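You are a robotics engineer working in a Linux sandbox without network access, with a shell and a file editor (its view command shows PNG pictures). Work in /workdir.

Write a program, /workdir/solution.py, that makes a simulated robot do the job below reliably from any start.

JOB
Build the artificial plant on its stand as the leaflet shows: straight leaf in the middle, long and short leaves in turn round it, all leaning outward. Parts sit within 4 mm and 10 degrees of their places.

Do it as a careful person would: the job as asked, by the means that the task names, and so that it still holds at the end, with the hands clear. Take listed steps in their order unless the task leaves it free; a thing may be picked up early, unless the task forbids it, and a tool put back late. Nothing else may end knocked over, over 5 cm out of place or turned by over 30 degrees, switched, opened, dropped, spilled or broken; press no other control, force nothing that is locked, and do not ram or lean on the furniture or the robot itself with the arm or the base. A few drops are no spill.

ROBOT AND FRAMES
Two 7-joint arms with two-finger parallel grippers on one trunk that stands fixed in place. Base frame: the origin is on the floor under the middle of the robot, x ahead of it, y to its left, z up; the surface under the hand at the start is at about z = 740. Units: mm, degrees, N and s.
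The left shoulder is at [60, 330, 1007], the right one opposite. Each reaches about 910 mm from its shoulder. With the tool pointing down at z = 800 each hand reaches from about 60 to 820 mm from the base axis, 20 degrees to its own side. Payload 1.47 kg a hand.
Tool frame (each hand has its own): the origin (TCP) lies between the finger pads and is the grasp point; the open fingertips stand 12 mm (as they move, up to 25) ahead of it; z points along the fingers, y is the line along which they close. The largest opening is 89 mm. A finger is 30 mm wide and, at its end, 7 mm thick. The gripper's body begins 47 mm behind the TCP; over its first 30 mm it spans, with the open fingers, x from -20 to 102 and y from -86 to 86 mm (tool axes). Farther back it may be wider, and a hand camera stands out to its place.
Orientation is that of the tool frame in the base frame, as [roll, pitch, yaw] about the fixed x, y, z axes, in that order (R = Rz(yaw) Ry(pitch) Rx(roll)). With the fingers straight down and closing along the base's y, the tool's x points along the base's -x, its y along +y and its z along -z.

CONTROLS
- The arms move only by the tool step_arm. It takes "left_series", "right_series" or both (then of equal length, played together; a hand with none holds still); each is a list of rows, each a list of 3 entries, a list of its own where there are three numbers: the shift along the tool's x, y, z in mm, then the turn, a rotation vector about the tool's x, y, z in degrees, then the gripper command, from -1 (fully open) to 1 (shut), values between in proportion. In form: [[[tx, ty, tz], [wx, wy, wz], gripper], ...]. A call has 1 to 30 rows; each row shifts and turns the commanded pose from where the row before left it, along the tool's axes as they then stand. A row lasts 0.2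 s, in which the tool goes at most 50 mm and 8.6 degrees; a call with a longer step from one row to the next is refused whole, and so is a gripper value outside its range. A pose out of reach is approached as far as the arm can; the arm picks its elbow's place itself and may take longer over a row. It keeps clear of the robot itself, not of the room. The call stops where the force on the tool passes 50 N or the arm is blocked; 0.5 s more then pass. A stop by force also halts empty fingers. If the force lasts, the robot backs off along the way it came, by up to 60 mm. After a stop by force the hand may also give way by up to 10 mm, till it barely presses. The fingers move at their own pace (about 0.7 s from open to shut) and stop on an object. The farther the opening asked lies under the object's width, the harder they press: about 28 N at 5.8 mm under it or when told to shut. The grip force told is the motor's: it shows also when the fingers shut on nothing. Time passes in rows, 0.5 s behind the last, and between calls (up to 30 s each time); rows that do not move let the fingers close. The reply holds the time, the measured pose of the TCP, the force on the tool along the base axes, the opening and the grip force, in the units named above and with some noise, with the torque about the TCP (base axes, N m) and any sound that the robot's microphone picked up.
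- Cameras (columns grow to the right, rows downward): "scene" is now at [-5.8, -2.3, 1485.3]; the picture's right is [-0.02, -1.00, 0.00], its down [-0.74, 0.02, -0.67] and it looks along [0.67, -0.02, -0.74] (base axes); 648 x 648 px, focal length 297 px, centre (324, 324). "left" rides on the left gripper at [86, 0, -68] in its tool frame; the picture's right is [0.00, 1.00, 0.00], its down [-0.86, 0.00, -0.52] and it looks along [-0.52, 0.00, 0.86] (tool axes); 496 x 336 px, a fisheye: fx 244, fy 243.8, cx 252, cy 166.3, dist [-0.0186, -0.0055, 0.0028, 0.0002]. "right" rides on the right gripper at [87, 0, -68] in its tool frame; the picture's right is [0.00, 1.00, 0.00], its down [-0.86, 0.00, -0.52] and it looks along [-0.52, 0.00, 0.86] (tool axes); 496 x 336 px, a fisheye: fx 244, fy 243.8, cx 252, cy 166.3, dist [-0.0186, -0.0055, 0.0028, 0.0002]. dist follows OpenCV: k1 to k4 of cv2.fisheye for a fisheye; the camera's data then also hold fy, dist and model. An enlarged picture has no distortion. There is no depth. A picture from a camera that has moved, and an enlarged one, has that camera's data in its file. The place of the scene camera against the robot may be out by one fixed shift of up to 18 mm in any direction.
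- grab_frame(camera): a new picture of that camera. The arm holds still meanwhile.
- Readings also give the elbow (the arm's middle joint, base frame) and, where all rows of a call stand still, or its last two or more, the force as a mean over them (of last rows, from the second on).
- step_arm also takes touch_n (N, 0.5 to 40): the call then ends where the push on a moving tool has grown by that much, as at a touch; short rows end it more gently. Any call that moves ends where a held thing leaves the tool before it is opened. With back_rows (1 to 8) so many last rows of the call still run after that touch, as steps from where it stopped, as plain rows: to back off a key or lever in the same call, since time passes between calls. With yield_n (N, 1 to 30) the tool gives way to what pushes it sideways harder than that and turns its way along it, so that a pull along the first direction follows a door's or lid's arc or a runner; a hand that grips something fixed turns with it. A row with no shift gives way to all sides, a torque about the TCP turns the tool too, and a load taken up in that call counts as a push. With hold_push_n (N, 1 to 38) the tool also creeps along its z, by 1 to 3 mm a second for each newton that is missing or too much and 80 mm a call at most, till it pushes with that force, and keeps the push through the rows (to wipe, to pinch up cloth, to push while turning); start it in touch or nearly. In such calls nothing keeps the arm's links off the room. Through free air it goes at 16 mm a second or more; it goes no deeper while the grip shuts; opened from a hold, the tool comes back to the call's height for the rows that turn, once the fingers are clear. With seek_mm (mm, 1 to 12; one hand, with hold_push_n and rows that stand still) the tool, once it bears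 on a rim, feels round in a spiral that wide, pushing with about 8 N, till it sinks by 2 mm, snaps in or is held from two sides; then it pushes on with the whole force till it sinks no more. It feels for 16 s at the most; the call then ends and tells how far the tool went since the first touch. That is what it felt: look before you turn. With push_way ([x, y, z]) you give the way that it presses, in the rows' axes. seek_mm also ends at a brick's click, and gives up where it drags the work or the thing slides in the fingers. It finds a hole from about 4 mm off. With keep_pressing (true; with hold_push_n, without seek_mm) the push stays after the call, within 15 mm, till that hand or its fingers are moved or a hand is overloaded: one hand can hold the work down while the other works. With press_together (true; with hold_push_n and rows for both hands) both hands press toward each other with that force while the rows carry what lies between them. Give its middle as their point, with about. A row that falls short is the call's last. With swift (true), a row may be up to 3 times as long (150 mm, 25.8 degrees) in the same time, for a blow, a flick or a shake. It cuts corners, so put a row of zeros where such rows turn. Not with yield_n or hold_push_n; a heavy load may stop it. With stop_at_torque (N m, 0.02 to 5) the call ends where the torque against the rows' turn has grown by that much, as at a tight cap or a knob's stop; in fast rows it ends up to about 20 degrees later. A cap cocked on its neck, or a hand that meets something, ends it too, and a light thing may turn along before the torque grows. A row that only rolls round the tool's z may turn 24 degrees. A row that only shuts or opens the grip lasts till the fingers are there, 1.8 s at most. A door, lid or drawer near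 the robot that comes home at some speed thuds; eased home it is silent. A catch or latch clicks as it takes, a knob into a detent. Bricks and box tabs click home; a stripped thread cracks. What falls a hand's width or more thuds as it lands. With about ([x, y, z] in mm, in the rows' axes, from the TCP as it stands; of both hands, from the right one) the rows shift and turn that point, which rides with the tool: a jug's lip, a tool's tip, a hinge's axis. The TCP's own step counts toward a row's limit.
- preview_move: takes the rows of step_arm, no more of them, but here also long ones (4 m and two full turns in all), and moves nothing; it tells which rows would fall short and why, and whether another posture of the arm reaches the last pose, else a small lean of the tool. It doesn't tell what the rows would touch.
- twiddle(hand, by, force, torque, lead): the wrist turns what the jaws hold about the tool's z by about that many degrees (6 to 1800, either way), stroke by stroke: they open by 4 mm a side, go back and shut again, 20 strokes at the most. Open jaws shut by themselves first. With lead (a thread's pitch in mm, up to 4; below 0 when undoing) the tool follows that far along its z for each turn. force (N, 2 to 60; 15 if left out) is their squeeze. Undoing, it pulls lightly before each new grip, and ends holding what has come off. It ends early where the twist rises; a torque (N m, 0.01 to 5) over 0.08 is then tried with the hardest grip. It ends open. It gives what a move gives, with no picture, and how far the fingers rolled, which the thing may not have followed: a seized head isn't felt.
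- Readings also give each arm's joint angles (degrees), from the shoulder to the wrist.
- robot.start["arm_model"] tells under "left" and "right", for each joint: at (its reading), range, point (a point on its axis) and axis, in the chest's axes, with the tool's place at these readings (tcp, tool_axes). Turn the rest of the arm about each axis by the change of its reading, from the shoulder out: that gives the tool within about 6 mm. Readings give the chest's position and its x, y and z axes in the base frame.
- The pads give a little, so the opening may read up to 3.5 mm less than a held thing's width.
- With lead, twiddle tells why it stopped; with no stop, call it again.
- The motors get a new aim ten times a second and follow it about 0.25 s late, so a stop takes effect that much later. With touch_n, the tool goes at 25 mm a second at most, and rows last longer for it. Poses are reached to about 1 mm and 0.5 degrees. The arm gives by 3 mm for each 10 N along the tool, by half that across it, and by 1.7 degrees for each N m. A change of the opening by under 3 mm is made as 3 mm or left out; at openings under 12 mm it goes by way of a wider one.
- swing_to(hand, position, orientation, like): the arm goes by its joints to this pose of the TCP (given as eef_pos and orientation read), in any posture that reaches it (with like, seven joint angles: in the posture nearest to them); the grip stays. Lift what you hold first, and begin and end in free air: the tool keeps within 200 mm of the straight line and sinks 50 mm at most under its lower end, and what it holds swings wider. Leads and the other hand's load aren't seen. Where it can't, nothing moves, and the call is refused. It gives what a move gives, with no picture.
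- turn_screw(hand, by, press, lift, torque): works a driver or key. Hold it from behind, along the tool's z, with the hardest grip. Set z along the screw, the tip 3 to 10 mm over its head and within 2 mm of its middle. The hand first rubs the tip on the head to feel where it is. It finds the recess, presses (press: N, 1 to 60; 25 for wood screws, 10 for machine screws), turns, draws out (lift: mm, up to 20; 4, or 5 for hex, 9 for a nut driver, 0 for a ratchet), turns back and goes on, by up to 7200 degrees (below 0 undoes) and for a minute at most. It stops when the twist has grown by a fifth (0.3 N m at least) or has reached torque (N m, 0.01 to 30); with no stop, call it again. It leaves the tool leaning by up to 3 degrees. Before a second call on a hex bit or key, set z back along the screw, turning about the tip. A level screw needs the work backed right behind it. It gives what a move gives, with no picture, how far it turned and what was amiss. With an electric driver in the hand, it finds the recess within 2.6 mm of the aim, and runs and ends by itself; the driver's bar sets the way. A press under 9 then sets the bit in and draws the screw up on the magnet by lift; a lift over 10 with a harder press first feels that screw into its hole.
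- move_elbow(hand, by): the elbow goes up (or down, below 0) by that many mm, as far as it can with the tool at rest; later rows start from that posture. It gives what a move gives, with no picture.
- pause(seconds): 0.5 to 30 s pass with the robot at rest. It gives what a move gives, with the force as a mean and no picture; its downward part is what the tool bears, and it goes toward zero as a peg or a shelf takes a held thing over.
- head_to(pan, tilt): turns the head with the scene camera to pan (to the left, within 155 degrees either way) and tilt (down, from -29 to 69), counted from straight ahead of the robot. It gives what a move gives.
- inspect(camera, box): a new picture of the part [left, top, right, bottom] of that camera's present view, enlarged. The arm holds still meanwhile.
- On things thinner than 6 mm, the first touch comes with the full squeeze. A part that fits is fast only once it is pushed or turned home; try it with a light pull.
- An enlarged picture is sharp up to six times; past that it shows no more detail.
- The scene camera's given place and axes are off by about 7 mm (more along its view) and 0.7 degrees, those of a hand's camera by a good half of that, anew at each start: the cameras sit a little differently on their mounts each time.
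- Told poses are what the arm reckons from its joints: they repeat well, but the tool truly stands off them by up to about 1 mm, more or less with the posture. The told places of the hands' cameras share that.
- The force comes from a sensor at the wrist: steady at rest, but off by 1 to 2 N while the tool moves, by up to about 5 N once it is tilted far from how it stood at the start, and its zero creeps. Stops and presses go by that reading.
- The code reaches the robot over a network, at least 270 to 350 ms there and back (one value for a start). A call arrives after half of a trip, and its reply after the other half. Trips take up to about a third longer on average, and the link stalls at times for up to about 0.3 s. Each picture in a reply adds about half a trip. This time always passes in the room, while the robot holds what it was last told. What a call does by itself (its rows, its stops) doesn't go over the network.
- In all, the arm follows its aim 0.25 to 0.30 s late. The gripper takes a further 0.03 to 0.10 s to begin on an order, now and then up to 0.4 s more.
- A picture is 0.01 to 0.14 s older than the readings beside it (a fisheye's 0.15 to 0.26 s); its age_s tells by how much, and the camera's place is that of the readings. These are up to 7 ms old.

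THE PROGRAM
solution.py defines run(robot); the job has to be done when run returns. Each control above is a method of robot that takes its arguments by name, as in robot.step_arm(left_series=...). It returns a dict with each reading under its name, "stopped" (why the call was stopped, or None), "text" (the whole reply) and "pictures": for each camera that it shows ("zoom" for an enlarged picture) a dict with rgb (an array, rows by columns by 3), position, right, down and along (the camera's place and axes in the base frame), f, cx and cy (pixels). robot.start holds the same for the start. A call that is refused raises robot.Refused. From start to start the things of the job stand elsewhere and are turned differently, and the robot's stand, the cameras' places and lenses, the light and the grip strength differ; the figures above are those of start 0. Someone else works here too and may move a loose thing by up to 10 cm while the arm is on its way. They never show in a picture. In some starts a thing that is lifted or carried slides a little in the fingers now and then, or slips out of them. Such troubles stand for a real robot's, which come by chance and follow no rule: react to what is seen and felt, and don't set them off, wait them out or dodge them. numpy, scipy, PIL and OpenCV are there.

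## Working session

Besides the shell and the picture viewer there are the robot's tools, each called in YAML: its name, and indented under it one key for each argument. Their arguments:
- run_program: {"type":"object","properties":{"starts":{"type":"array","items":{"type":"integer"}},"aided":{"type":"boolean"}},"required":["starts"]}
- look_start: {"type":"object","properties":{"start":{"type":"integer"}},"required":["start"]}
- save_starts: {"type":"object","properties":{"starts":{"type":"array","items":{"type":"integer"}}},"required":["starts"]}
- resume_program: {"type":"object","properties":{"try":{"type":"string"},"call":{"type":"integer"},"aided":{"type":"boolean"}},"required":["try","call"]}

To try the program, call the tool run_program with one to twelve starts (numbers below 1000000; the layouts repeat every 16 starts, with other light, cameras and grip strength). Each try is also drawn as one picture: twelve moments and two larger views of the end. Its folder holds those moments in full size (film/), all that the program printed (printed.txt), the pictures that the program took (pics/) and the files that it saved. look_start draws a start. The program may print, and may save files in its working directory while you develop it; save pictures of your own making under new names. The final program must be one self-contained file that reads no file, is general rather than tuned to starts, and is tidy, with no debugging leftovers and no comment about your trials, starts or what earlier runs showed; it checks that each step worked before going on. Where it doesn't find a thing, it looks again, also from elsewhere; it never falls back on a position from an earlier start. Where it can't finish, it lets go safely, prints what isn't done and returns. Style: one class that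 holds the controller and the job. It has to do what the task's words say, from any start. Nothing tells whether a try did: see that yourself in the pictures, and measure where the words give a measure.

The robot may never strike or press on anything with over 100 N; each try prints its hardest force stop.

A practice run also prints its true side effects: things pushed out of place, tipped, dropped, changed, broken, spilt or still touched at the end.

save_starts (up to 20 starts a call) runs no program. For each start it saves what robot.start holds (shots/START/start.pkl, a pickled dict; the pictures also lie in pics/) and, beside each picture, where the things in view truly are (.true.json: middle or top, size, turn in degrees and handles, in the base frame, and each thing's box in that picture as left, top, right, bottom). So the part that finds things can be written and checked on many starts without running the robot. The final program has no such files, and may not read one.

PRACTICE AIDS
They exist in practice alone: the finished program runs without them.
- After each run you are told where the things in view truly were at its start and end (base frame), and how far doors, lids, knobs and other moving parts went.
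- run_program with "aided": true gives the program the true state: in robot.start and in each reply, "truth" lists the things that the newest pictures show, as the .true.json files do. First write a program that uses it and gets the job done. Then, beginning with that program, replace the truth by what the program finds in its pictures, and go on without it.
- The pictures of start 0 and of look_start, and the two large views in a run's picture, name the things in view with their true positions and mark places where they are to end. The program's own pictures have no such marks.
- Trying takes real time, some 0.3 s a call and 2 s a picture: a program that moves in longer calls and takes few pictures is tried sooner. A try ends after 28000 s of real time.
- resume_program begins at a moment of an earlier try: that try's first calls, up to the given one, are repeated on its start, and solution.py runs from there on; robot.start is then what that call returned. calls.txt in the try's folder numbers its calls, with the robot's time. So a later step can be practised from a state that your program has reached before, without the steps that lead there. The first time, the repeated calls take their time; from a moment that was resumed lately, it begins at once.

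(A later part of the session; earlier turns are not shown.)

View /tmp/sheet0.png

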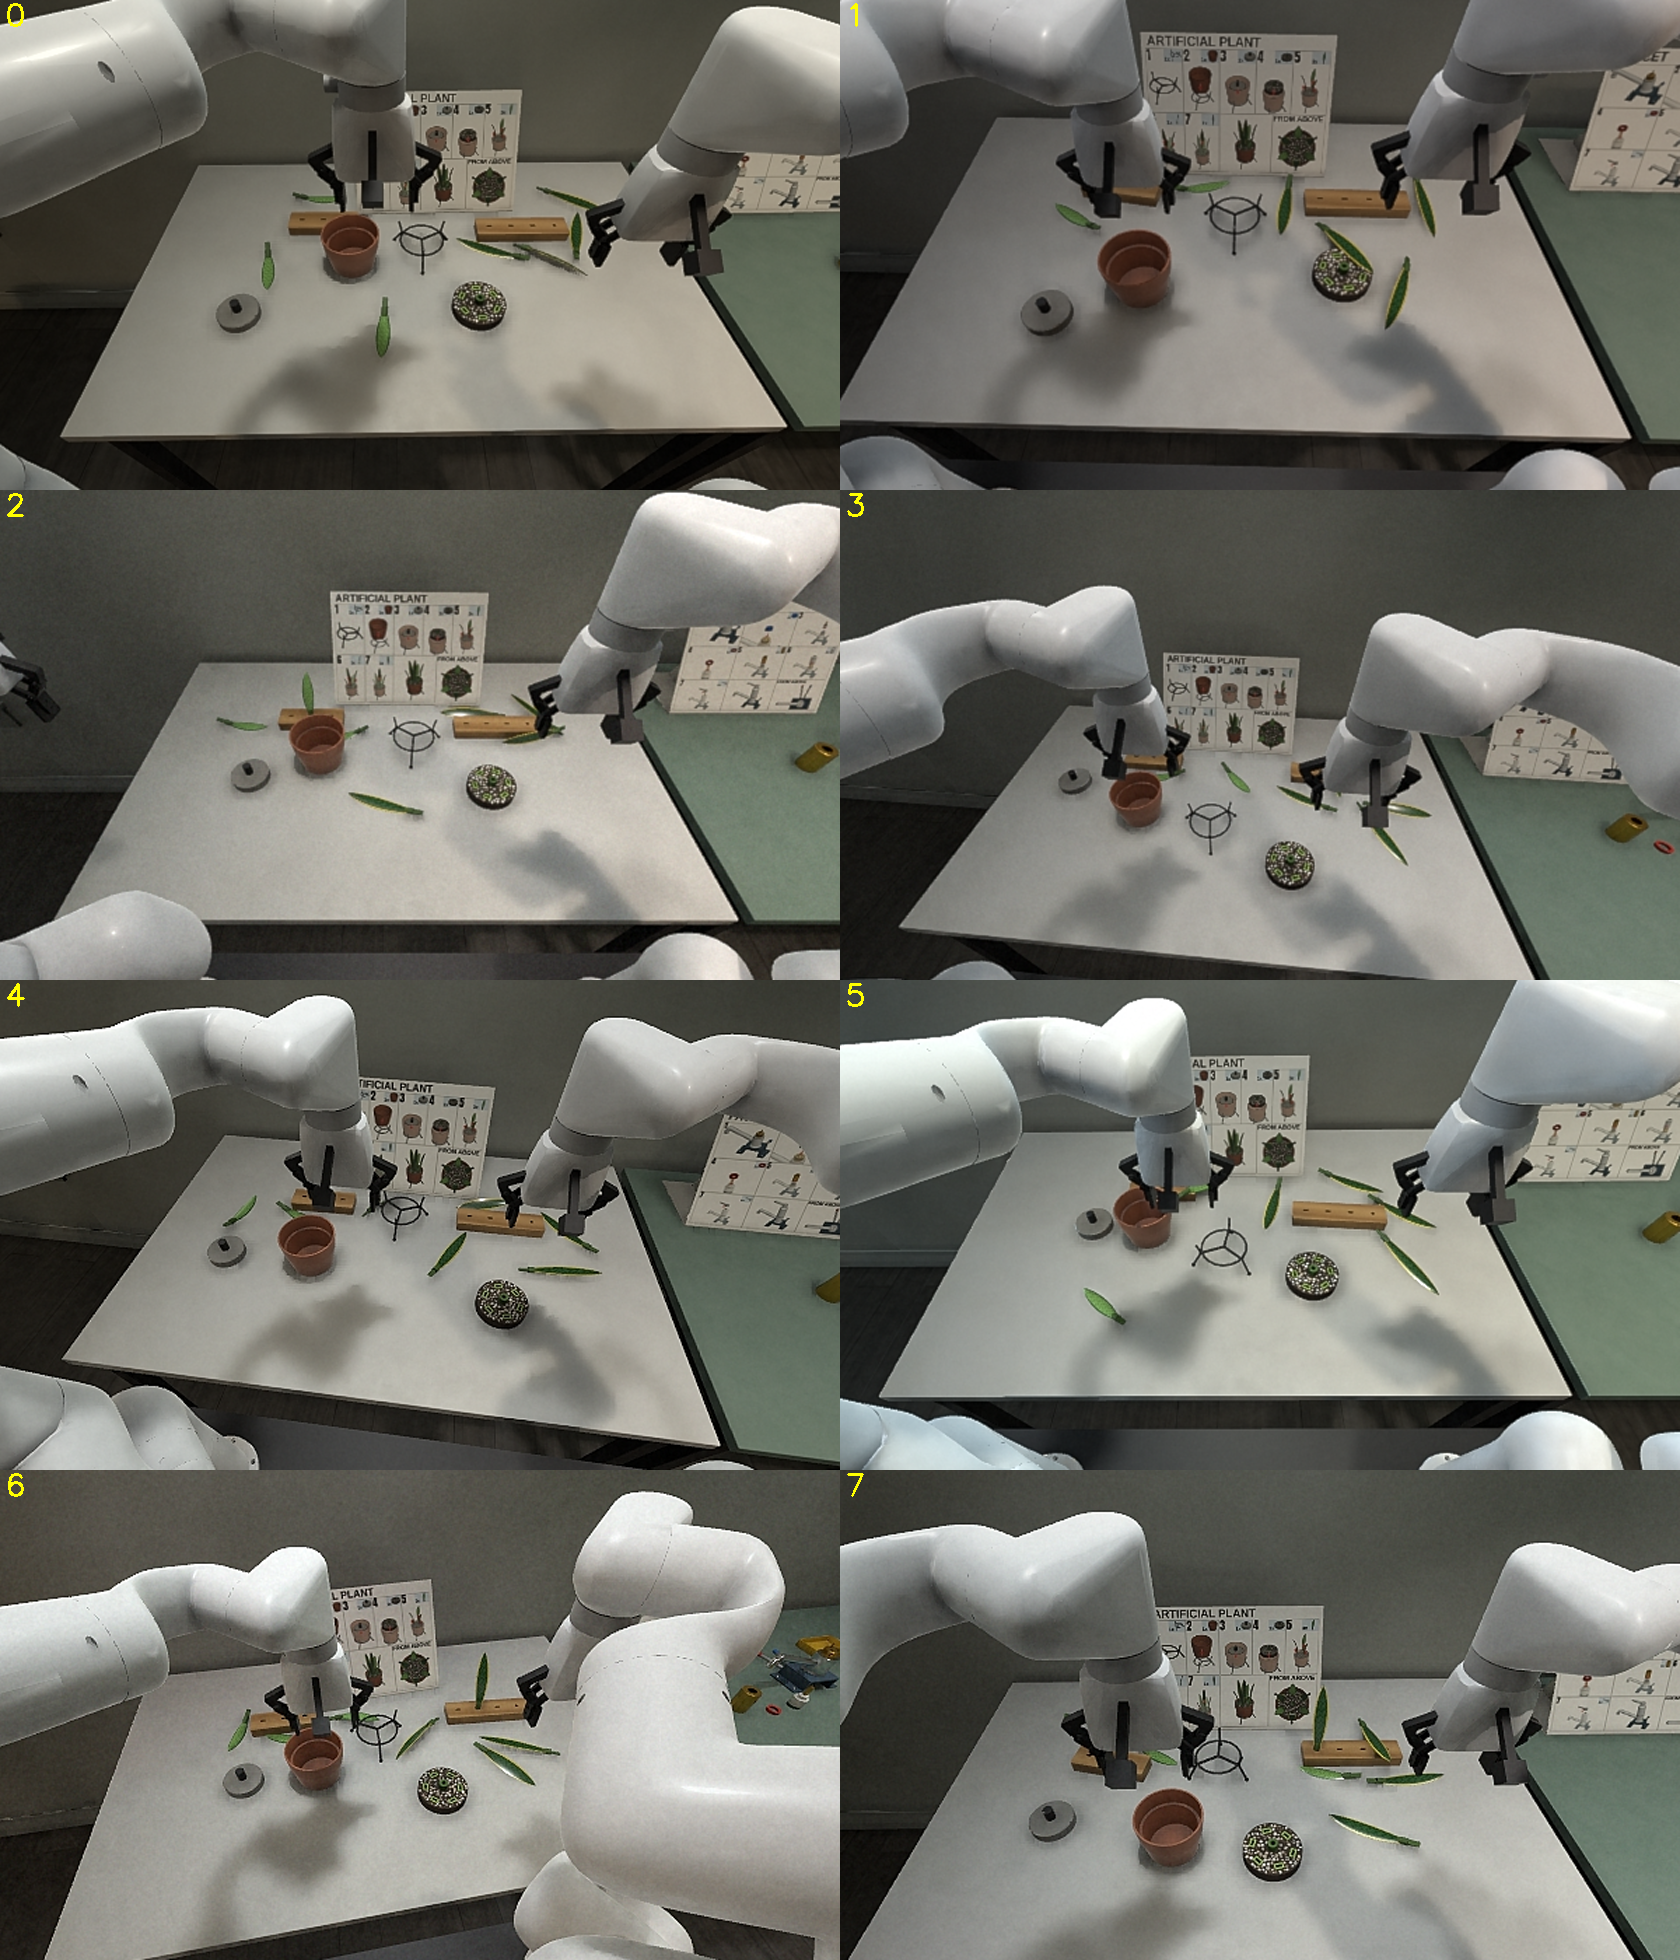

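View /tmp/sheet1.png

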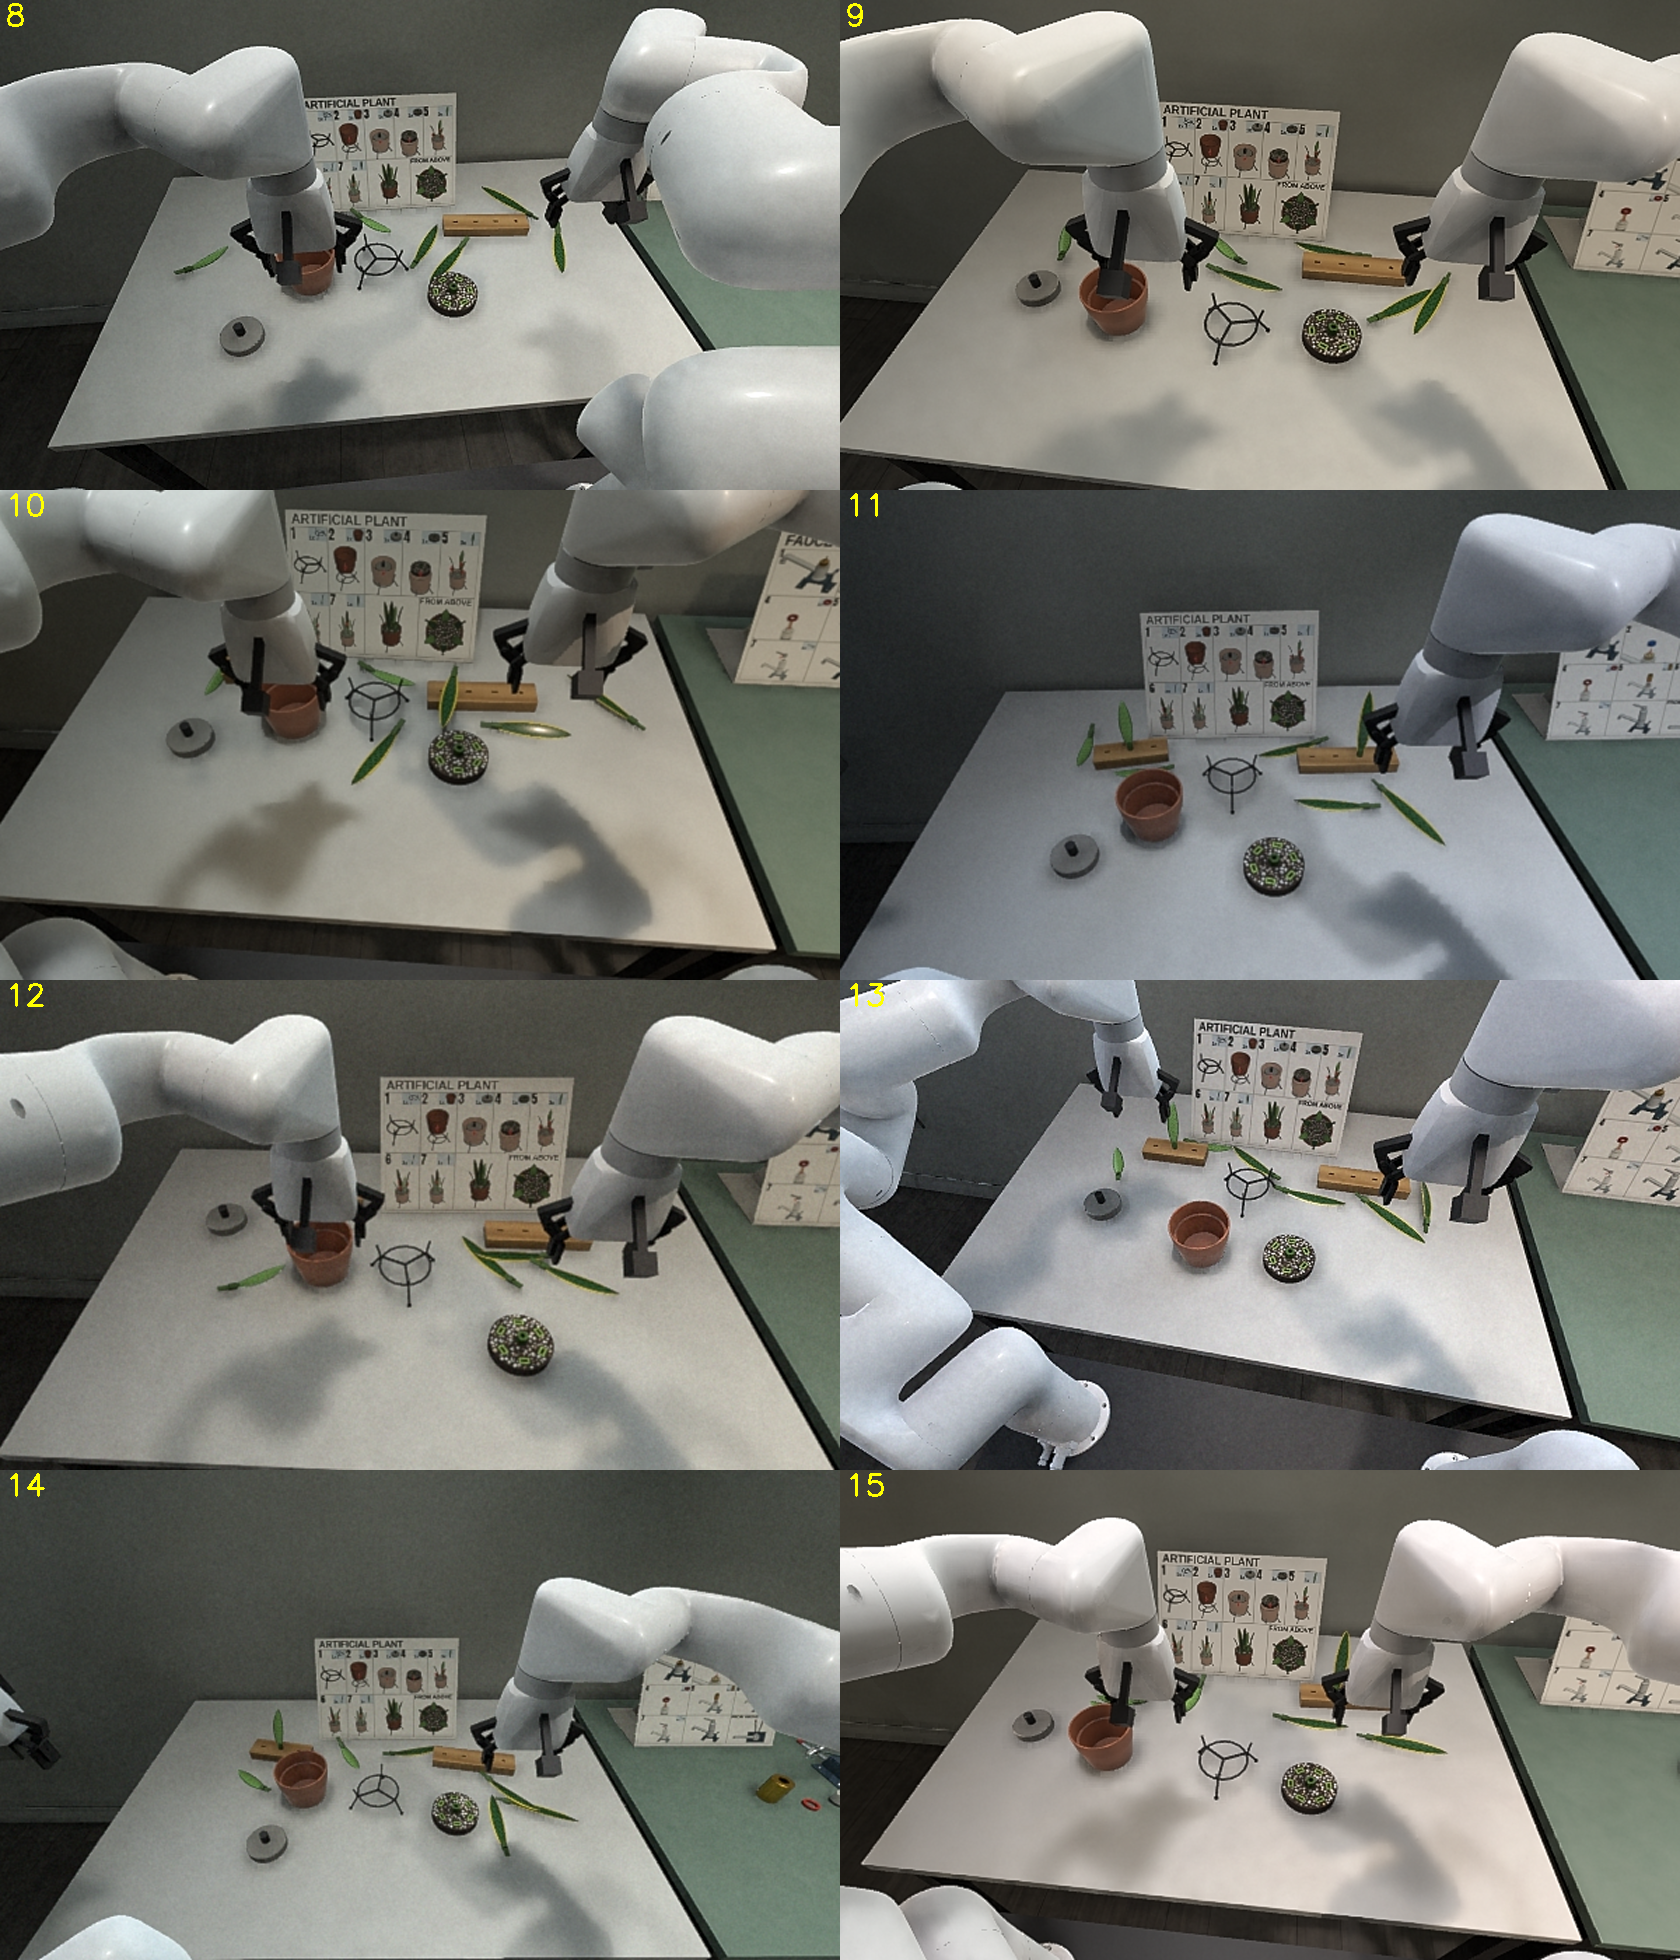

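```bash
cd /workdir; cat > solution.py <<'E'
import numpy as np, pickle, json
def run(robot):
    print(robot.start.keys())
    print(json.dumps(robot.start.get('truth')))
    for box in ([270,195,395,290],[275,205,335,250],[330,205,390,250],[275,240,335,285],[330,240,390,285],[365,315,415,365],[310,285,365,335],[235,280,295,340],[195,310,245,360],[230,250,295,305],[280,335,350,375]):
        r=robot.inspect(camera='scene',box=box)
        z=r['pictures']['zoom']
        print({k:(v if k!='rgb' else v.shape) for k,v in z.items()})
    print(r['text'])
    print(r.keys())
    r=robot.preview_move(right_series=[[[0,0,100],[0,0,0],-1],[[-600,0,0],[0,0,0],-1]])
    print(r)
E
```

```text
(no output)
```

run_program:
  starts: [2]
  aided: true

```text
start 2: the program ran to its end; ended at 5 s after 12 calls; force stops 0; side effects: none; picture: runs/003_start2/film.png
truly, at the start (base frame, mm): three-legged plant stand middle [676.0, -34.0, 774.0], turned 144.0 degrees; clay pot middle [620.0, 190.0, 789.0], turned -90.0 degrees; cement weight middle [559.0, 356.0, 766.0], turned -159.0 degrees; pebble disc middle [524.0, -225.0, 761.0], turned -174.0 degrees; long leaf middle [480.0, 28.0, 748.0], turned -19.0 degrees; short leaf middle [742.0, 427.0, 751.0], turned 173.0 degrees; long leaf middle [786.0, -216.0, 746.0], turned 175.0 degrees; short leaf middle [773.0, 235.0, 814.0], turned 90.0 degrees; long leaf middle [693.0, -367.0, 755.0], turned -155.0 degrees; short leaf middle [701.0, 144.0, 751.0], turned 18.0 degrees; straight leaf middle [790.0, -396.0, 745.0], turned 120.0 degrees
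truly, at the end (base frame, mm): three-legged plant stand middle [676.0, -34.0, 774.0], turned 144.0 degrees; clay pot middle [620.0, 190.0, 789.0], turned -90.0 degrees; cement weight middle [559.0, 356.0, 766.0], turned -159.0 degrees; pebble disc middle [524.0, -225.0, 761.0], turned -174.0 degrees; long leaf middle [480.0, 28.0, 748.0], turned -19.0 degrees; short leaf middle [742.0, 427.0, 751.0], turned 173.0 degrees; long leaf middle [786.0, -216.0, 746.0], turned 175.0 degrees; short leaf middle [773.0, 235.0, 814.0], turned 90.0 degrees; long leaf middle [693.0, -367.0, 755.0], turned -155.0 degrees; short leaf middle [701.0, 144.0, 751.0], turned 18.0 degrees; straight leaf middle [790.0, -396.0, 745.0], turned 120.0 degrees
04, -7.505e-01]), 'f': 2694.8, 'cx': 937.1, 'cy': 787.6, 'age_s': 0.07, 'rgb': (648, 648, 3)}
{'position': array([  -6.5,   -0. , 1484.4]), 'right': array([-9.e-04, -1.e+00,  0.e+00]), 'down': array([-7.505e-01,  6.000e-04, -6.609e-01]), 'along': array([ 6.609e-01, -6.000e-04, -7.505e-01]), 'f': 2502.4, 'cx': 407.3, 'cy': 37.0, 'age_s': 0.095, 'rgb': (648, 648, 3)}
9.26 times; it has an f, cx and cy of its own
dict_keys(['stopped', 'text', '9.26 times; it has an f, cx and cy of its own', 'truth', 'pictures'])
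{'stopped': None, 'text': 'right hand would fall short: row 2 (row 2: joint 1 at its end (1 is at the shoulder); short by 244.0 mm and 0.0 degrees; no clear posture reaches the last pose from here)', 'right hand would fall short': 'row 2 (row 2: joint 1 at its end (1 is at the shoulder); short by 244.0 mm and 0.0 degrees; no clear posture reaches the last pose from here)', 'truth': [{'name': 'three-legged plant stand', 'centre': [676.0, -34.0, 774.0], 'size': [142.0, 137.0, 70.0], 'yaw': 144.0, 'tilt': 0, 'foot_top_z': [739.0, 809.0]}, {'name': 'clay pot', 'centre': [620.0, 190.0, 789.0], 'size': [132.0, 132.0, 98.0], 'yaw': -90.0, 'tilt': 0, 'foot_top_z': [740.0, 838.0]}, {'name': 'cement weight', 'centre': [559.0, 356.0, 766.0], 'size': [90.0, 90.0, 52.0], 'yaw': -159.0, 'tilt': 0, 'foot_top_z': [740.0, 792.0]}, {'name': 'pebble disc', 'centre': [524.0, -225.0, 761.0], 'size': [116.0, 116.0, 43.0], 'yaw': -174.0, 'tilt': 0, 'foot_top_z': [740.0, 783.0]}, {'name': 'long leaf', 'centre': [480.0, 28.0, 748.0], 'size': [33.0, 39.0, 183.0], 'yaw': -19.0, 'tilt': 102, 'foot_top_z': [710.0, 786.0]}, {'name': 'short leaf', 'centre': [742.0, 427.0, 751.0], 'size': [30.0, 47.0, 138.0], 'yaw': 173.0, 'tilt': 110, 'foot_top_z': [705.0, 797.0]}, {'name': 'long leaf', 'centre': [786.0, -216.0, 746.0], 'size': [33.0, 39.0, 183.0], 'yaw': 175.0, 'tilt': 83, 'foot_top_z': [710.0, 782.0]}, {'name': 'short leaf', 'centre': [773.0, 235.0, 814.0], 'size': [30.0, 47.0, 138.0], 'yaw': 90.0, 'tilt': 2, 'foot_top_z': [744.0, 883.0]}, {'name': 'long leaf', 'centre': [693.0, -367.0, 755.0], 'size': [33.0, 39.0, 183.0], 'yaw': -155.0, 'tilt': 90, 'foot_top_z': [735.0, 776.0]}, {'name': 'short leaf', 'centre': [701.0, 144.0, 751.0], 'size': [30.0, 47.0, 138.0], 'yaw': 18.0, 'tilt': 110, 'foot_top_z':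 [705.0, 797.0]}, {'name': 'straight leaf', 'centre': [790.0, -396.0, 745.0], 'size': [32.0, 15.0, 208.0], 'yaw': 120.0, 'tilt': 92, 'foot_top_z': [731.0, 759.0]}], 'pictures': {}}
```

```bash
cd /workdir; ls runs/003_start2 runs/003_start2/pics; cat runs/003_start2/calls.txt; python -c "
import cv2,glob,numpy as np
f=sorted(glob.glob('runs/003_start2/pics/*zoom*.png'))
ims=[cv2.resize(cv2.imread(x),(648,int(648*cv2.imread(x).shape[0]/cv2.imread(x).shape[1]))) for x in f]
def pad(i): 
    o=np.zeros((648,648,3),np.uint8); o[:i.shape[0]]=i[:648]; return o
ims=[pad(i) for i in ims]
cv2.imwrite('/tmp/l.png',np.vstack([np.hstack([ims[1][:490],ims[2][:490]]),np.hstack([ims[3][:490],ims[4][:490]])]))
cv2.imwrite('/tmp/o.png',np.vstack([np.hstack(ims[5:8]),np.hstack(ims[8:11])]))
"
```

```text
runs/003_start2:
calls.txt
film
film.png
pics
printed.txt
solution.py

runs/003_start2/pics:
000_left.json
000_left.png
000_right.json
000_right.png
000_scene.json
000_scene.png
001_zoom.json
001_zoom.png
002_zoom.json
002_zoom.png
003_zoom.json
003_zoom.png
004_zoom.json
004_zoom.png
005_zoom.json
005_zoom.png
006_zoom.json
006_zoom.png
007_zoom.json
007_zoom.png
008_zoom.json
008_zoom.png
009_zoom.json
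009_zoom.png
010_zoom.json
010_zoom.png
011_zoom.json
011_zoom.png
1 0.2 s inspect
2 0.6 s inspect
3 1.1 s inspect
4 1.6 s inspect
5 2.0 s inspect
6 2.5 s inspect
7 2.9 s inspect
8 3.4 s inspect
9 3.8 s inspect
10 4.3 s inspect
11 4.8 s inspect
12 5.2 s preview_move
```

View /tmp/l.png

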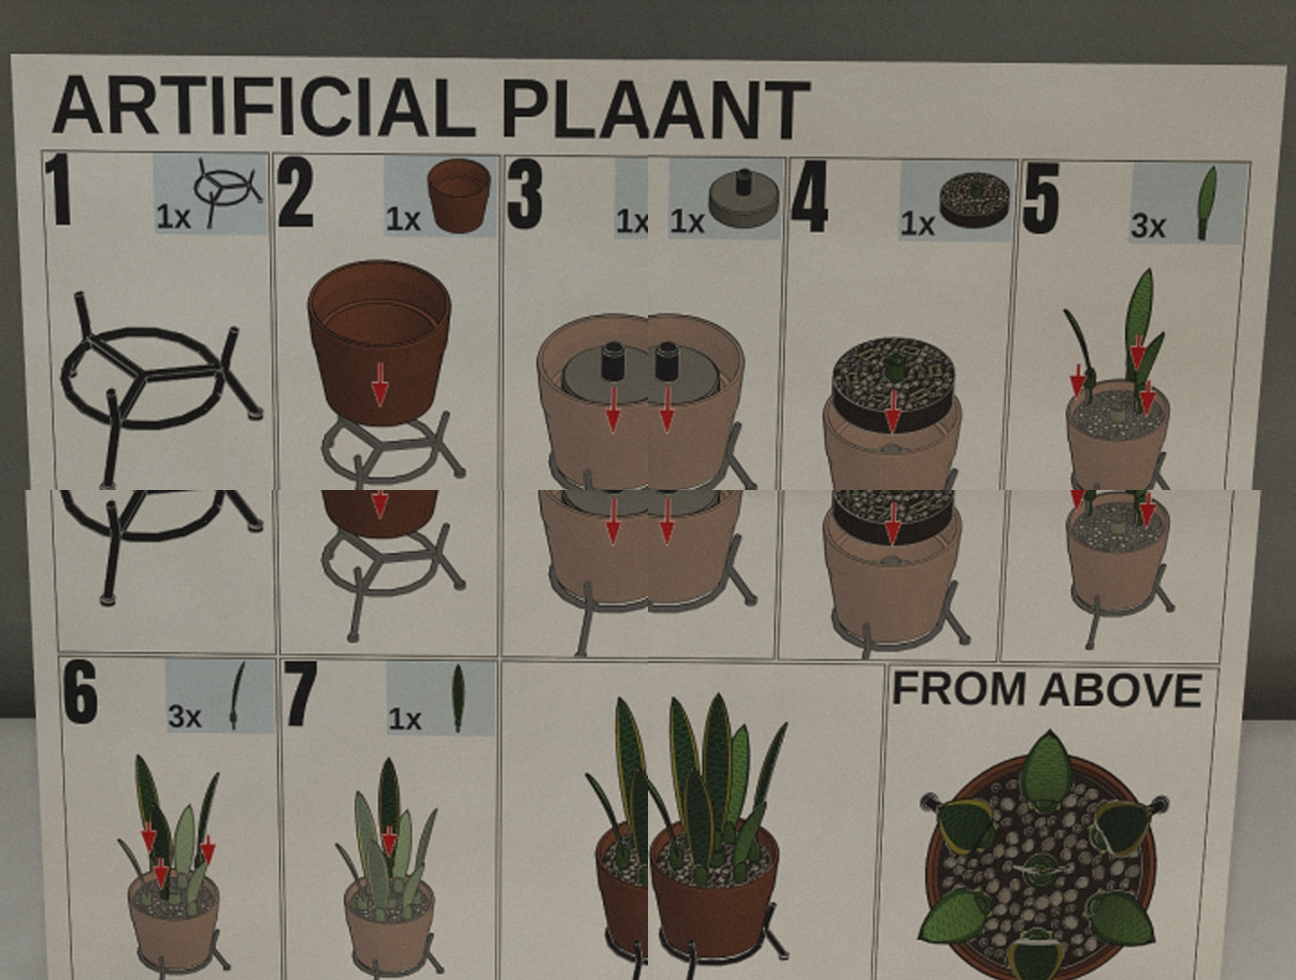

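View /tmp/o.png

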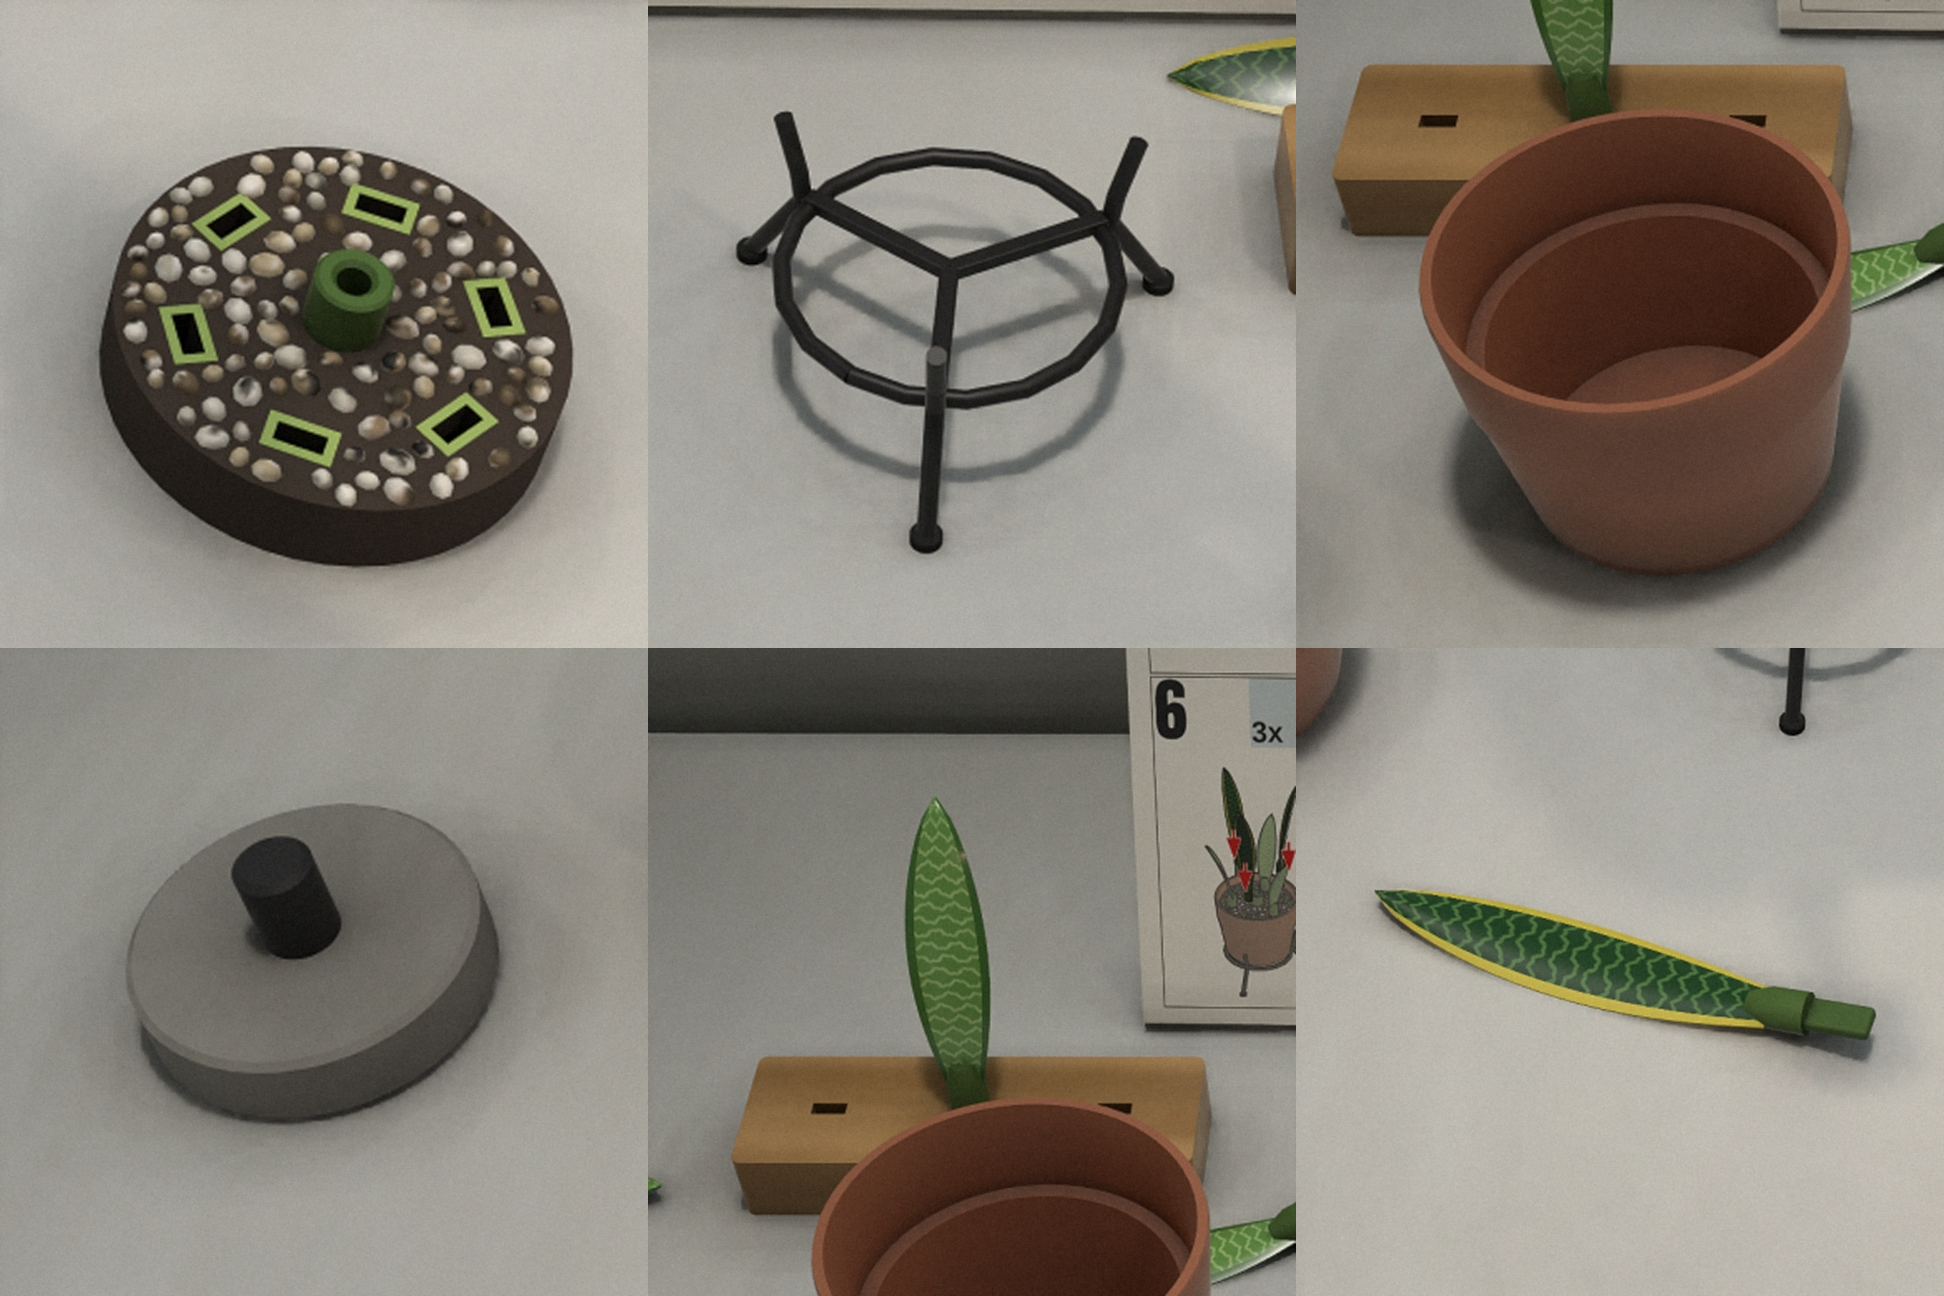

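View /workdir/runs/003_start2/film.png

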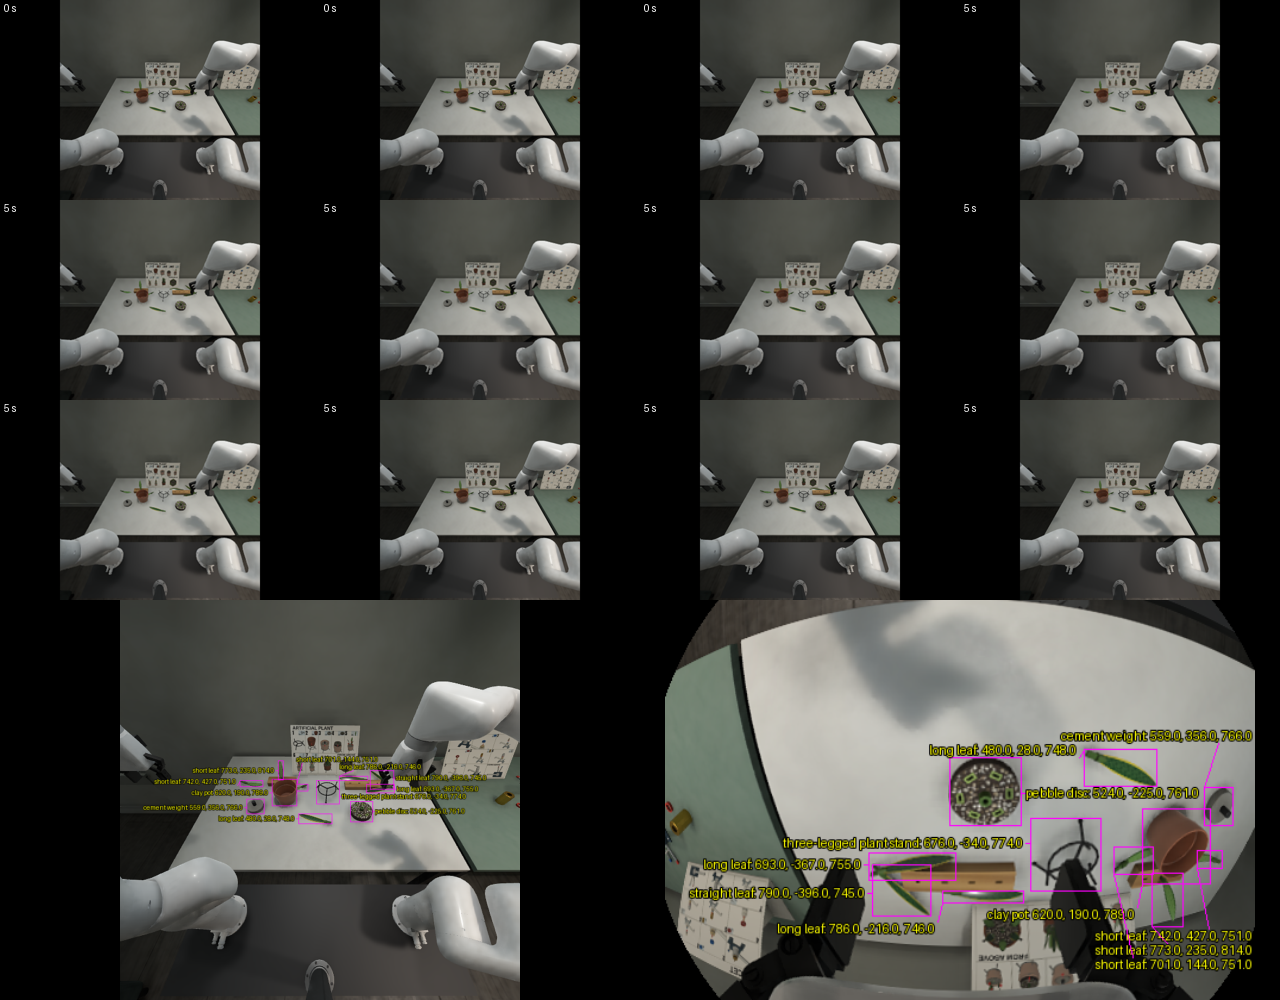

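```bash
mkdir -p /workdir/dev; cd /workdir; cat > dev/base.py <<'E'
import numpy as np, pickle, json, time
from scipy.spatial.transform import Rotation as Rot
def unit(v):
    v=np.asarray(v,float); return v/np.linalg.norm(v)
def frame(z,x):
    z=unit(z); x=np.asarray(x,float); x=unit(x-z*(x@z)); return np.column_stack([x,np.cross(z,x),z])
class B:
    def __init__(s,robot):
        s.r=robot; s.st=dict(robot.start); s.grip={'left':-1,'right':-1}; s.n=0; s.shots=[]
    def up(s,r):
        s.st.update(r); return r
    def pose(s,h):
        return np.array(s.st[h+'_eef_pos'],float),Rot.from_euler('xyz',s.st[h+'_orientation'],degrees=True).as_matrix()
    def go(s,h,p,R=None,step=40,ang=8,**kw):
        p0,R0=s.pose(h); R=R0 if R is None else R; p=np.asarray(p,float)
        w=Rot.from_matrix(R0.T@R).as_rotvec()
        n=int(max(1,np.ceil(np.linalg.norm(p-p0)/step),np.ceil(np.degrees(np.linalg.norm(w))/ang)))
        rows=[]
        for i in range(n):
            Ri=R0@Rot.from_rotvec(w*i/n).as_matrix()
            rows.append([(Ri.T@(p-p0)/n).tolist(),np.degrees(w/n).tolist(),s.grip[h]])
        for i in range(0,n,30):
            t=time.time()
            r=s.up(s.r.step_arm(**{h+'_series':rows[i:i+30]},**kw))
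            p1,R1=s.pose(h)
            print('go',h,np.round(p,1),'err',np.round(p1-p,1),round(np.degrees(Rot.from_matrix(R1.T@R).magnitude()),1),r['stopped'],s.st[h+'_joint angles'],'F',s.st[h+'_contact_force'],'t',r['time'],'real %.1f'%(time.time()-t),list(r['pictures']))
            if r['stopped']: break
        return r
    def jaw(s,h,w):
        s.grip[h]=float(np.clip(1-2*w/89,-1,1))
        r=s.up(s.r.step_arm(**{h+'_series':[[[0,0,0],[0,0,0],s.grip[h]]]}))
        print('jaw',h,w,r[h+'_grip_width'],r[h+'_grasp_force'],r[h+'_eef_pos'])
        return r
    def zoom(s,cam,box,tag=''):
        t=time.time()
        r=s.r.inspect(camera=cam,box=[int(b) for b in box]); z=r['pictures']['zoom']
        z=dict(z,tag=tag,cam=cam,box=box,left=s.pose('left'),right_pose=s.pose('right'),truth=r.get('truth'))
        s.shots.append(z); print('zoom',tag,z['rgb'].shape,z['f'],z['cx'],z['cy'],z['along'],'real %.1f'%(time.time()-t))
        return z
    def aim(s,h,target,d,xdir,dist):
        # camera looks along d at target from dist
        a=np.array([-0.52,0,0.855]);a/=np.linalg.norm(a); u=np.array([0.855,0,0.52]);u/=np.linalg.norm(u)
        C=frame(d,xdir); R=C@np.column_stack([u,[0,1,0],a]).T
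        return np.asarray(target)-unit(d)*dist-R@np.array([86.5,0,-68]),R
    def save(s):
        pickle.dump(s.shots,open('shots.pkl','wb'))
E
cat dev/base.py > solution.py; cat >> solution.py <<'E'
def run(robot):
    b=B(robot)
    T=[480,28,748]
    r=b.go('right',*b.aim('right',T,[0,0,-1],[-1,0,0],260)); print(r['text'])
    b.zoom('right',[252-110,166-110,252+110,166+110],'top')
    b.zoom('right',[252-20,166-40,252+60,166+40],'top')
    b.zoom('right',[252-90,166-70,252-10,166+10],'top')
    b.zoom('right',[0,0,496,336],'top')
    b.go('right',*b.aim('right',T,[0.9,-0.3,-0.3],[0,0,1],240))
    b.zoom('right',[252-110,166-110,252+110,166+110],'side')
    p,R=b.pose('right'); b.go('right',p+[0,0,150])
    b.go('right',*b.aim('right',[524,-225,765],[0,0,-1],[-1,0,0],230))
    b.zoom('right',[252-70,166-70,252+70,166+70],'disc')
    b.jaw('right',0)
    b.zoom('right',[252-110,166-50,252+110,166+170],'shut')
    r=robot.grab_frame(camera='right'); print(r['text'])
    b.save()
E
```

```text
(no output)
```

run_program:
  starts: [2]

```text
start 2: the program ran to its end; ended at 14 s after 13 calls; force stops 0; side effects: none; picture: runs/004_start2/film.png
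truly, at the start (base frame, mm): three-legged plant stand middle [676.0, -34.0, 774.0], turned 144.0 degrees; clay pot middle [620.0, 190.0, 789.0], turned -90.0 degrees; cement weight middle [559.0, 356.0, 766.0], turned -159.0 degrees; pebble disc middle [524.0, -225.0, 761.0], turned -174.0 degrees; long leaf middle [480.0, 28.0, 748.0], turned -19.0 degrees; short leaf middle [742.0, 427.0, 751.0], turned 173.0 degrees; long leaf middle [786.0, -216.0, 746.0], turned 175.0 degrees; short leaf middle [773.0, 235.0, 814.0], turned 90.0 degrees; long leaf middle [693.0, -367.0, 755.0], turned -155.0 degrees; short leaf middle [701.0, 144.0, 751.0], turned 18.0 degrees; straight leaf middle [790.0, -396.0, 745.0], turned 120.0 degrees
truly, at the end (base frame, mm): three-legged plant stand middle [676.0, -34.0, 774.0], turned 144.0 degrees; clay pot middle [620.0, 190.0, 789.0], turned -90.0 degrees; cement weight middle [559.0, 356.0, 766.0], turned -159.0 degrees; pebble disc middle [524.0, -225.0, 761.0], turned -174.0 degrees; long leaf middle [480.0, 28.0, 748.0], turned -19.0 degrees; short leaf middle [742.0, 427.0, 751.0], turned 173.0 degrees; long leaf middle [786.0, -216.0, 746.0], turned 175.0 degrees; short leaf middle [773.0, 235.0, 814.0], turned 90.0 degrees; long leaf middle [693.0, -367.0, 755.0], turned -155.0 degrees; short leaf middle [701.0, 144.0, 751.0], turned 18.0 degrees; straight leaf middle [790.0, -396.0, 745.0], turned 120.0 degrees; long leaf rack middle [725.0, -270.0, 754.0], turned -90.0 degrees; plant leaflet middle [924.0, -32.0, 873.0], turned -91.0 degrees
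go right [518.6  28.  905. ] err [ 1.2 -0.6 -0.8] 0.5 None [46.2, 60.1, -41.1, 43.3, 45.6, 114.4, -158.4] F [1.0, -0.3, 0.2] t 2.8 real 0.9 []
time: 2.8
left_eef_pos: [395.2, 550.3, 1111.8]
left_orientation: [-179.9, 0.0, 179.9]
left_contact_force: [0.5, 0.1, -0.3]
left_ft_torque: [-0.02, 0.07, -0.01]
left_grip_width: 88.8
left_grasp_force: 0.2
left_joint angles: [-31.3, -14.3, -1.7, 108.1, -0.4, 86.3, 147.0]
left_elbow: [41.0, 320.0, 1304.1]
right_eef_pos: [519.8, 27.4, 904.2]
right_orientation: [-179.6, -31.2, 179.5]
right_contact_force: [1.0, -0.3, 0.2]
right_ft_torque: [0.04, 0.06, 0.01]
right_grip_width: 88.8
right_grasp_force: 0.1
right_joint angles: [46.2, 60.1, -41.1, 43.3, 45.6, 114.4, -158.4]
right_elbow: [274.1, -156.0, 1119.0]
right joints allow a turn about the tool's z of: [340.0, -20.0]
chest position: [0.4, -0.0, 1006.9]
chest axes: [[1.0, 0.0, -0.0003], [0.0, 1.0, 0.0001], [0.0003, -0.0001, 1.0]]
head pan, tilt: [0.0, 48.6]
zoom top (496, 496, 3) 467.8 247.8 248.6 [-8.0e-04 -1.6e-03 -1.0e+00] real 0.7
zoom top (496, 496, 3) 1464.7 122.8 249.8 [-8.0e-04 -1.8e-03 -1.0e+00] real 0.6
zoom top (496, 496, 3) 1380.0 552.4 435.0 [-6.0e-04 -1.8e-03 -1.0e+00] real 0.6
zoom top (496, 496, 3) 115.6 247.8 247.8 [-6.0e-04 -1.8e-03 -1.0e+00] real 0.6
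go right [345.1  73.  752.5] err [165.1 -42.7 145. ] 157.2 None [40.0, 70.1, -37.0, 21.6, 43.3, 123.8, -155.2] F [0.1, -0.5, 0.7] t 5.9 real 0.6 []
zoom side (496, 496, 3) 467.8 247.8 248.6 [-0.012  -0.0781 -0.9969] real 0.8
go right [ 510.2   30.3 1047.5] err [  -1.9   -1.2 -131.4] 0.5 None [39.5, 68.1, -34.2, 21.6, 40.8, 124.6, -154.5] F [0.2, -0.3, 0.6] t 8.1 real 0.7 []
go right [ 562.6 -225.   892. ] err [0.8 1.  0.1] 0.3 None [16.5, 40.5, -10.8, 71.7, 10.4, 99.7, -175.1] F [-0.1, 0.1, 0.7] t 10.4 real 0.8 []
zoom disc (496, 496, 3) 813.1 247.8 249.0 [-0.0037  0.0013 -1.    ] real 0.7
jaw right 0 0.0 22.5 [563.4, -225.4, 891.2]
zoom shut (496, 496, 3) 407.3 247.8 102.6 [-3.5e-03  9.0e-04 -1.0e+00] real 1.2
taken
```

```bash
cd /workdir; cat > dev/sheet.py <<'E'
import sys,pickle,cv2,numpy as np
S=pickle.load(open(sys.argv[1]+'/shots.pkl','rb'))
idx=[int(a) for a in sys.argv[3].split(',')] if len(sys.argv)>3 else range(len(S))
nc=int(sys.argv[2]); W=int(sys.argv[4]) if len(sys.argv)>4 else 496
ims=[]
for i in idx:
    im=S[i]['rgb'][:,:,::-1]; k=W/max(im.shape[:2]); im=cv2.resize(im,None,fx=k,fy=k,interpolation=cv2.INTER_AREA)
    o=np.zeros((W,W,3),np.uint8); o[:im.shape[0],:im.shape[1]]=im[:W,:W]
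    cv2.putText(o,f"{i} {S[i].get('tag','')}",(3,14),0,0.5,(0,255,255),1); ims.append(o)
while len(ims)%nc: ims.append(np.zeros_like(ims[0]))
cv2.imwrite('/tmp/s.png',np.vstack([np.hstack(ims[i:i+nc]) for i in range(0,len(ims),nc)]))
E
python dev/sheet.py runs/004_start2 3 0,1,2,3,5,6
```

```text
(no output)
```

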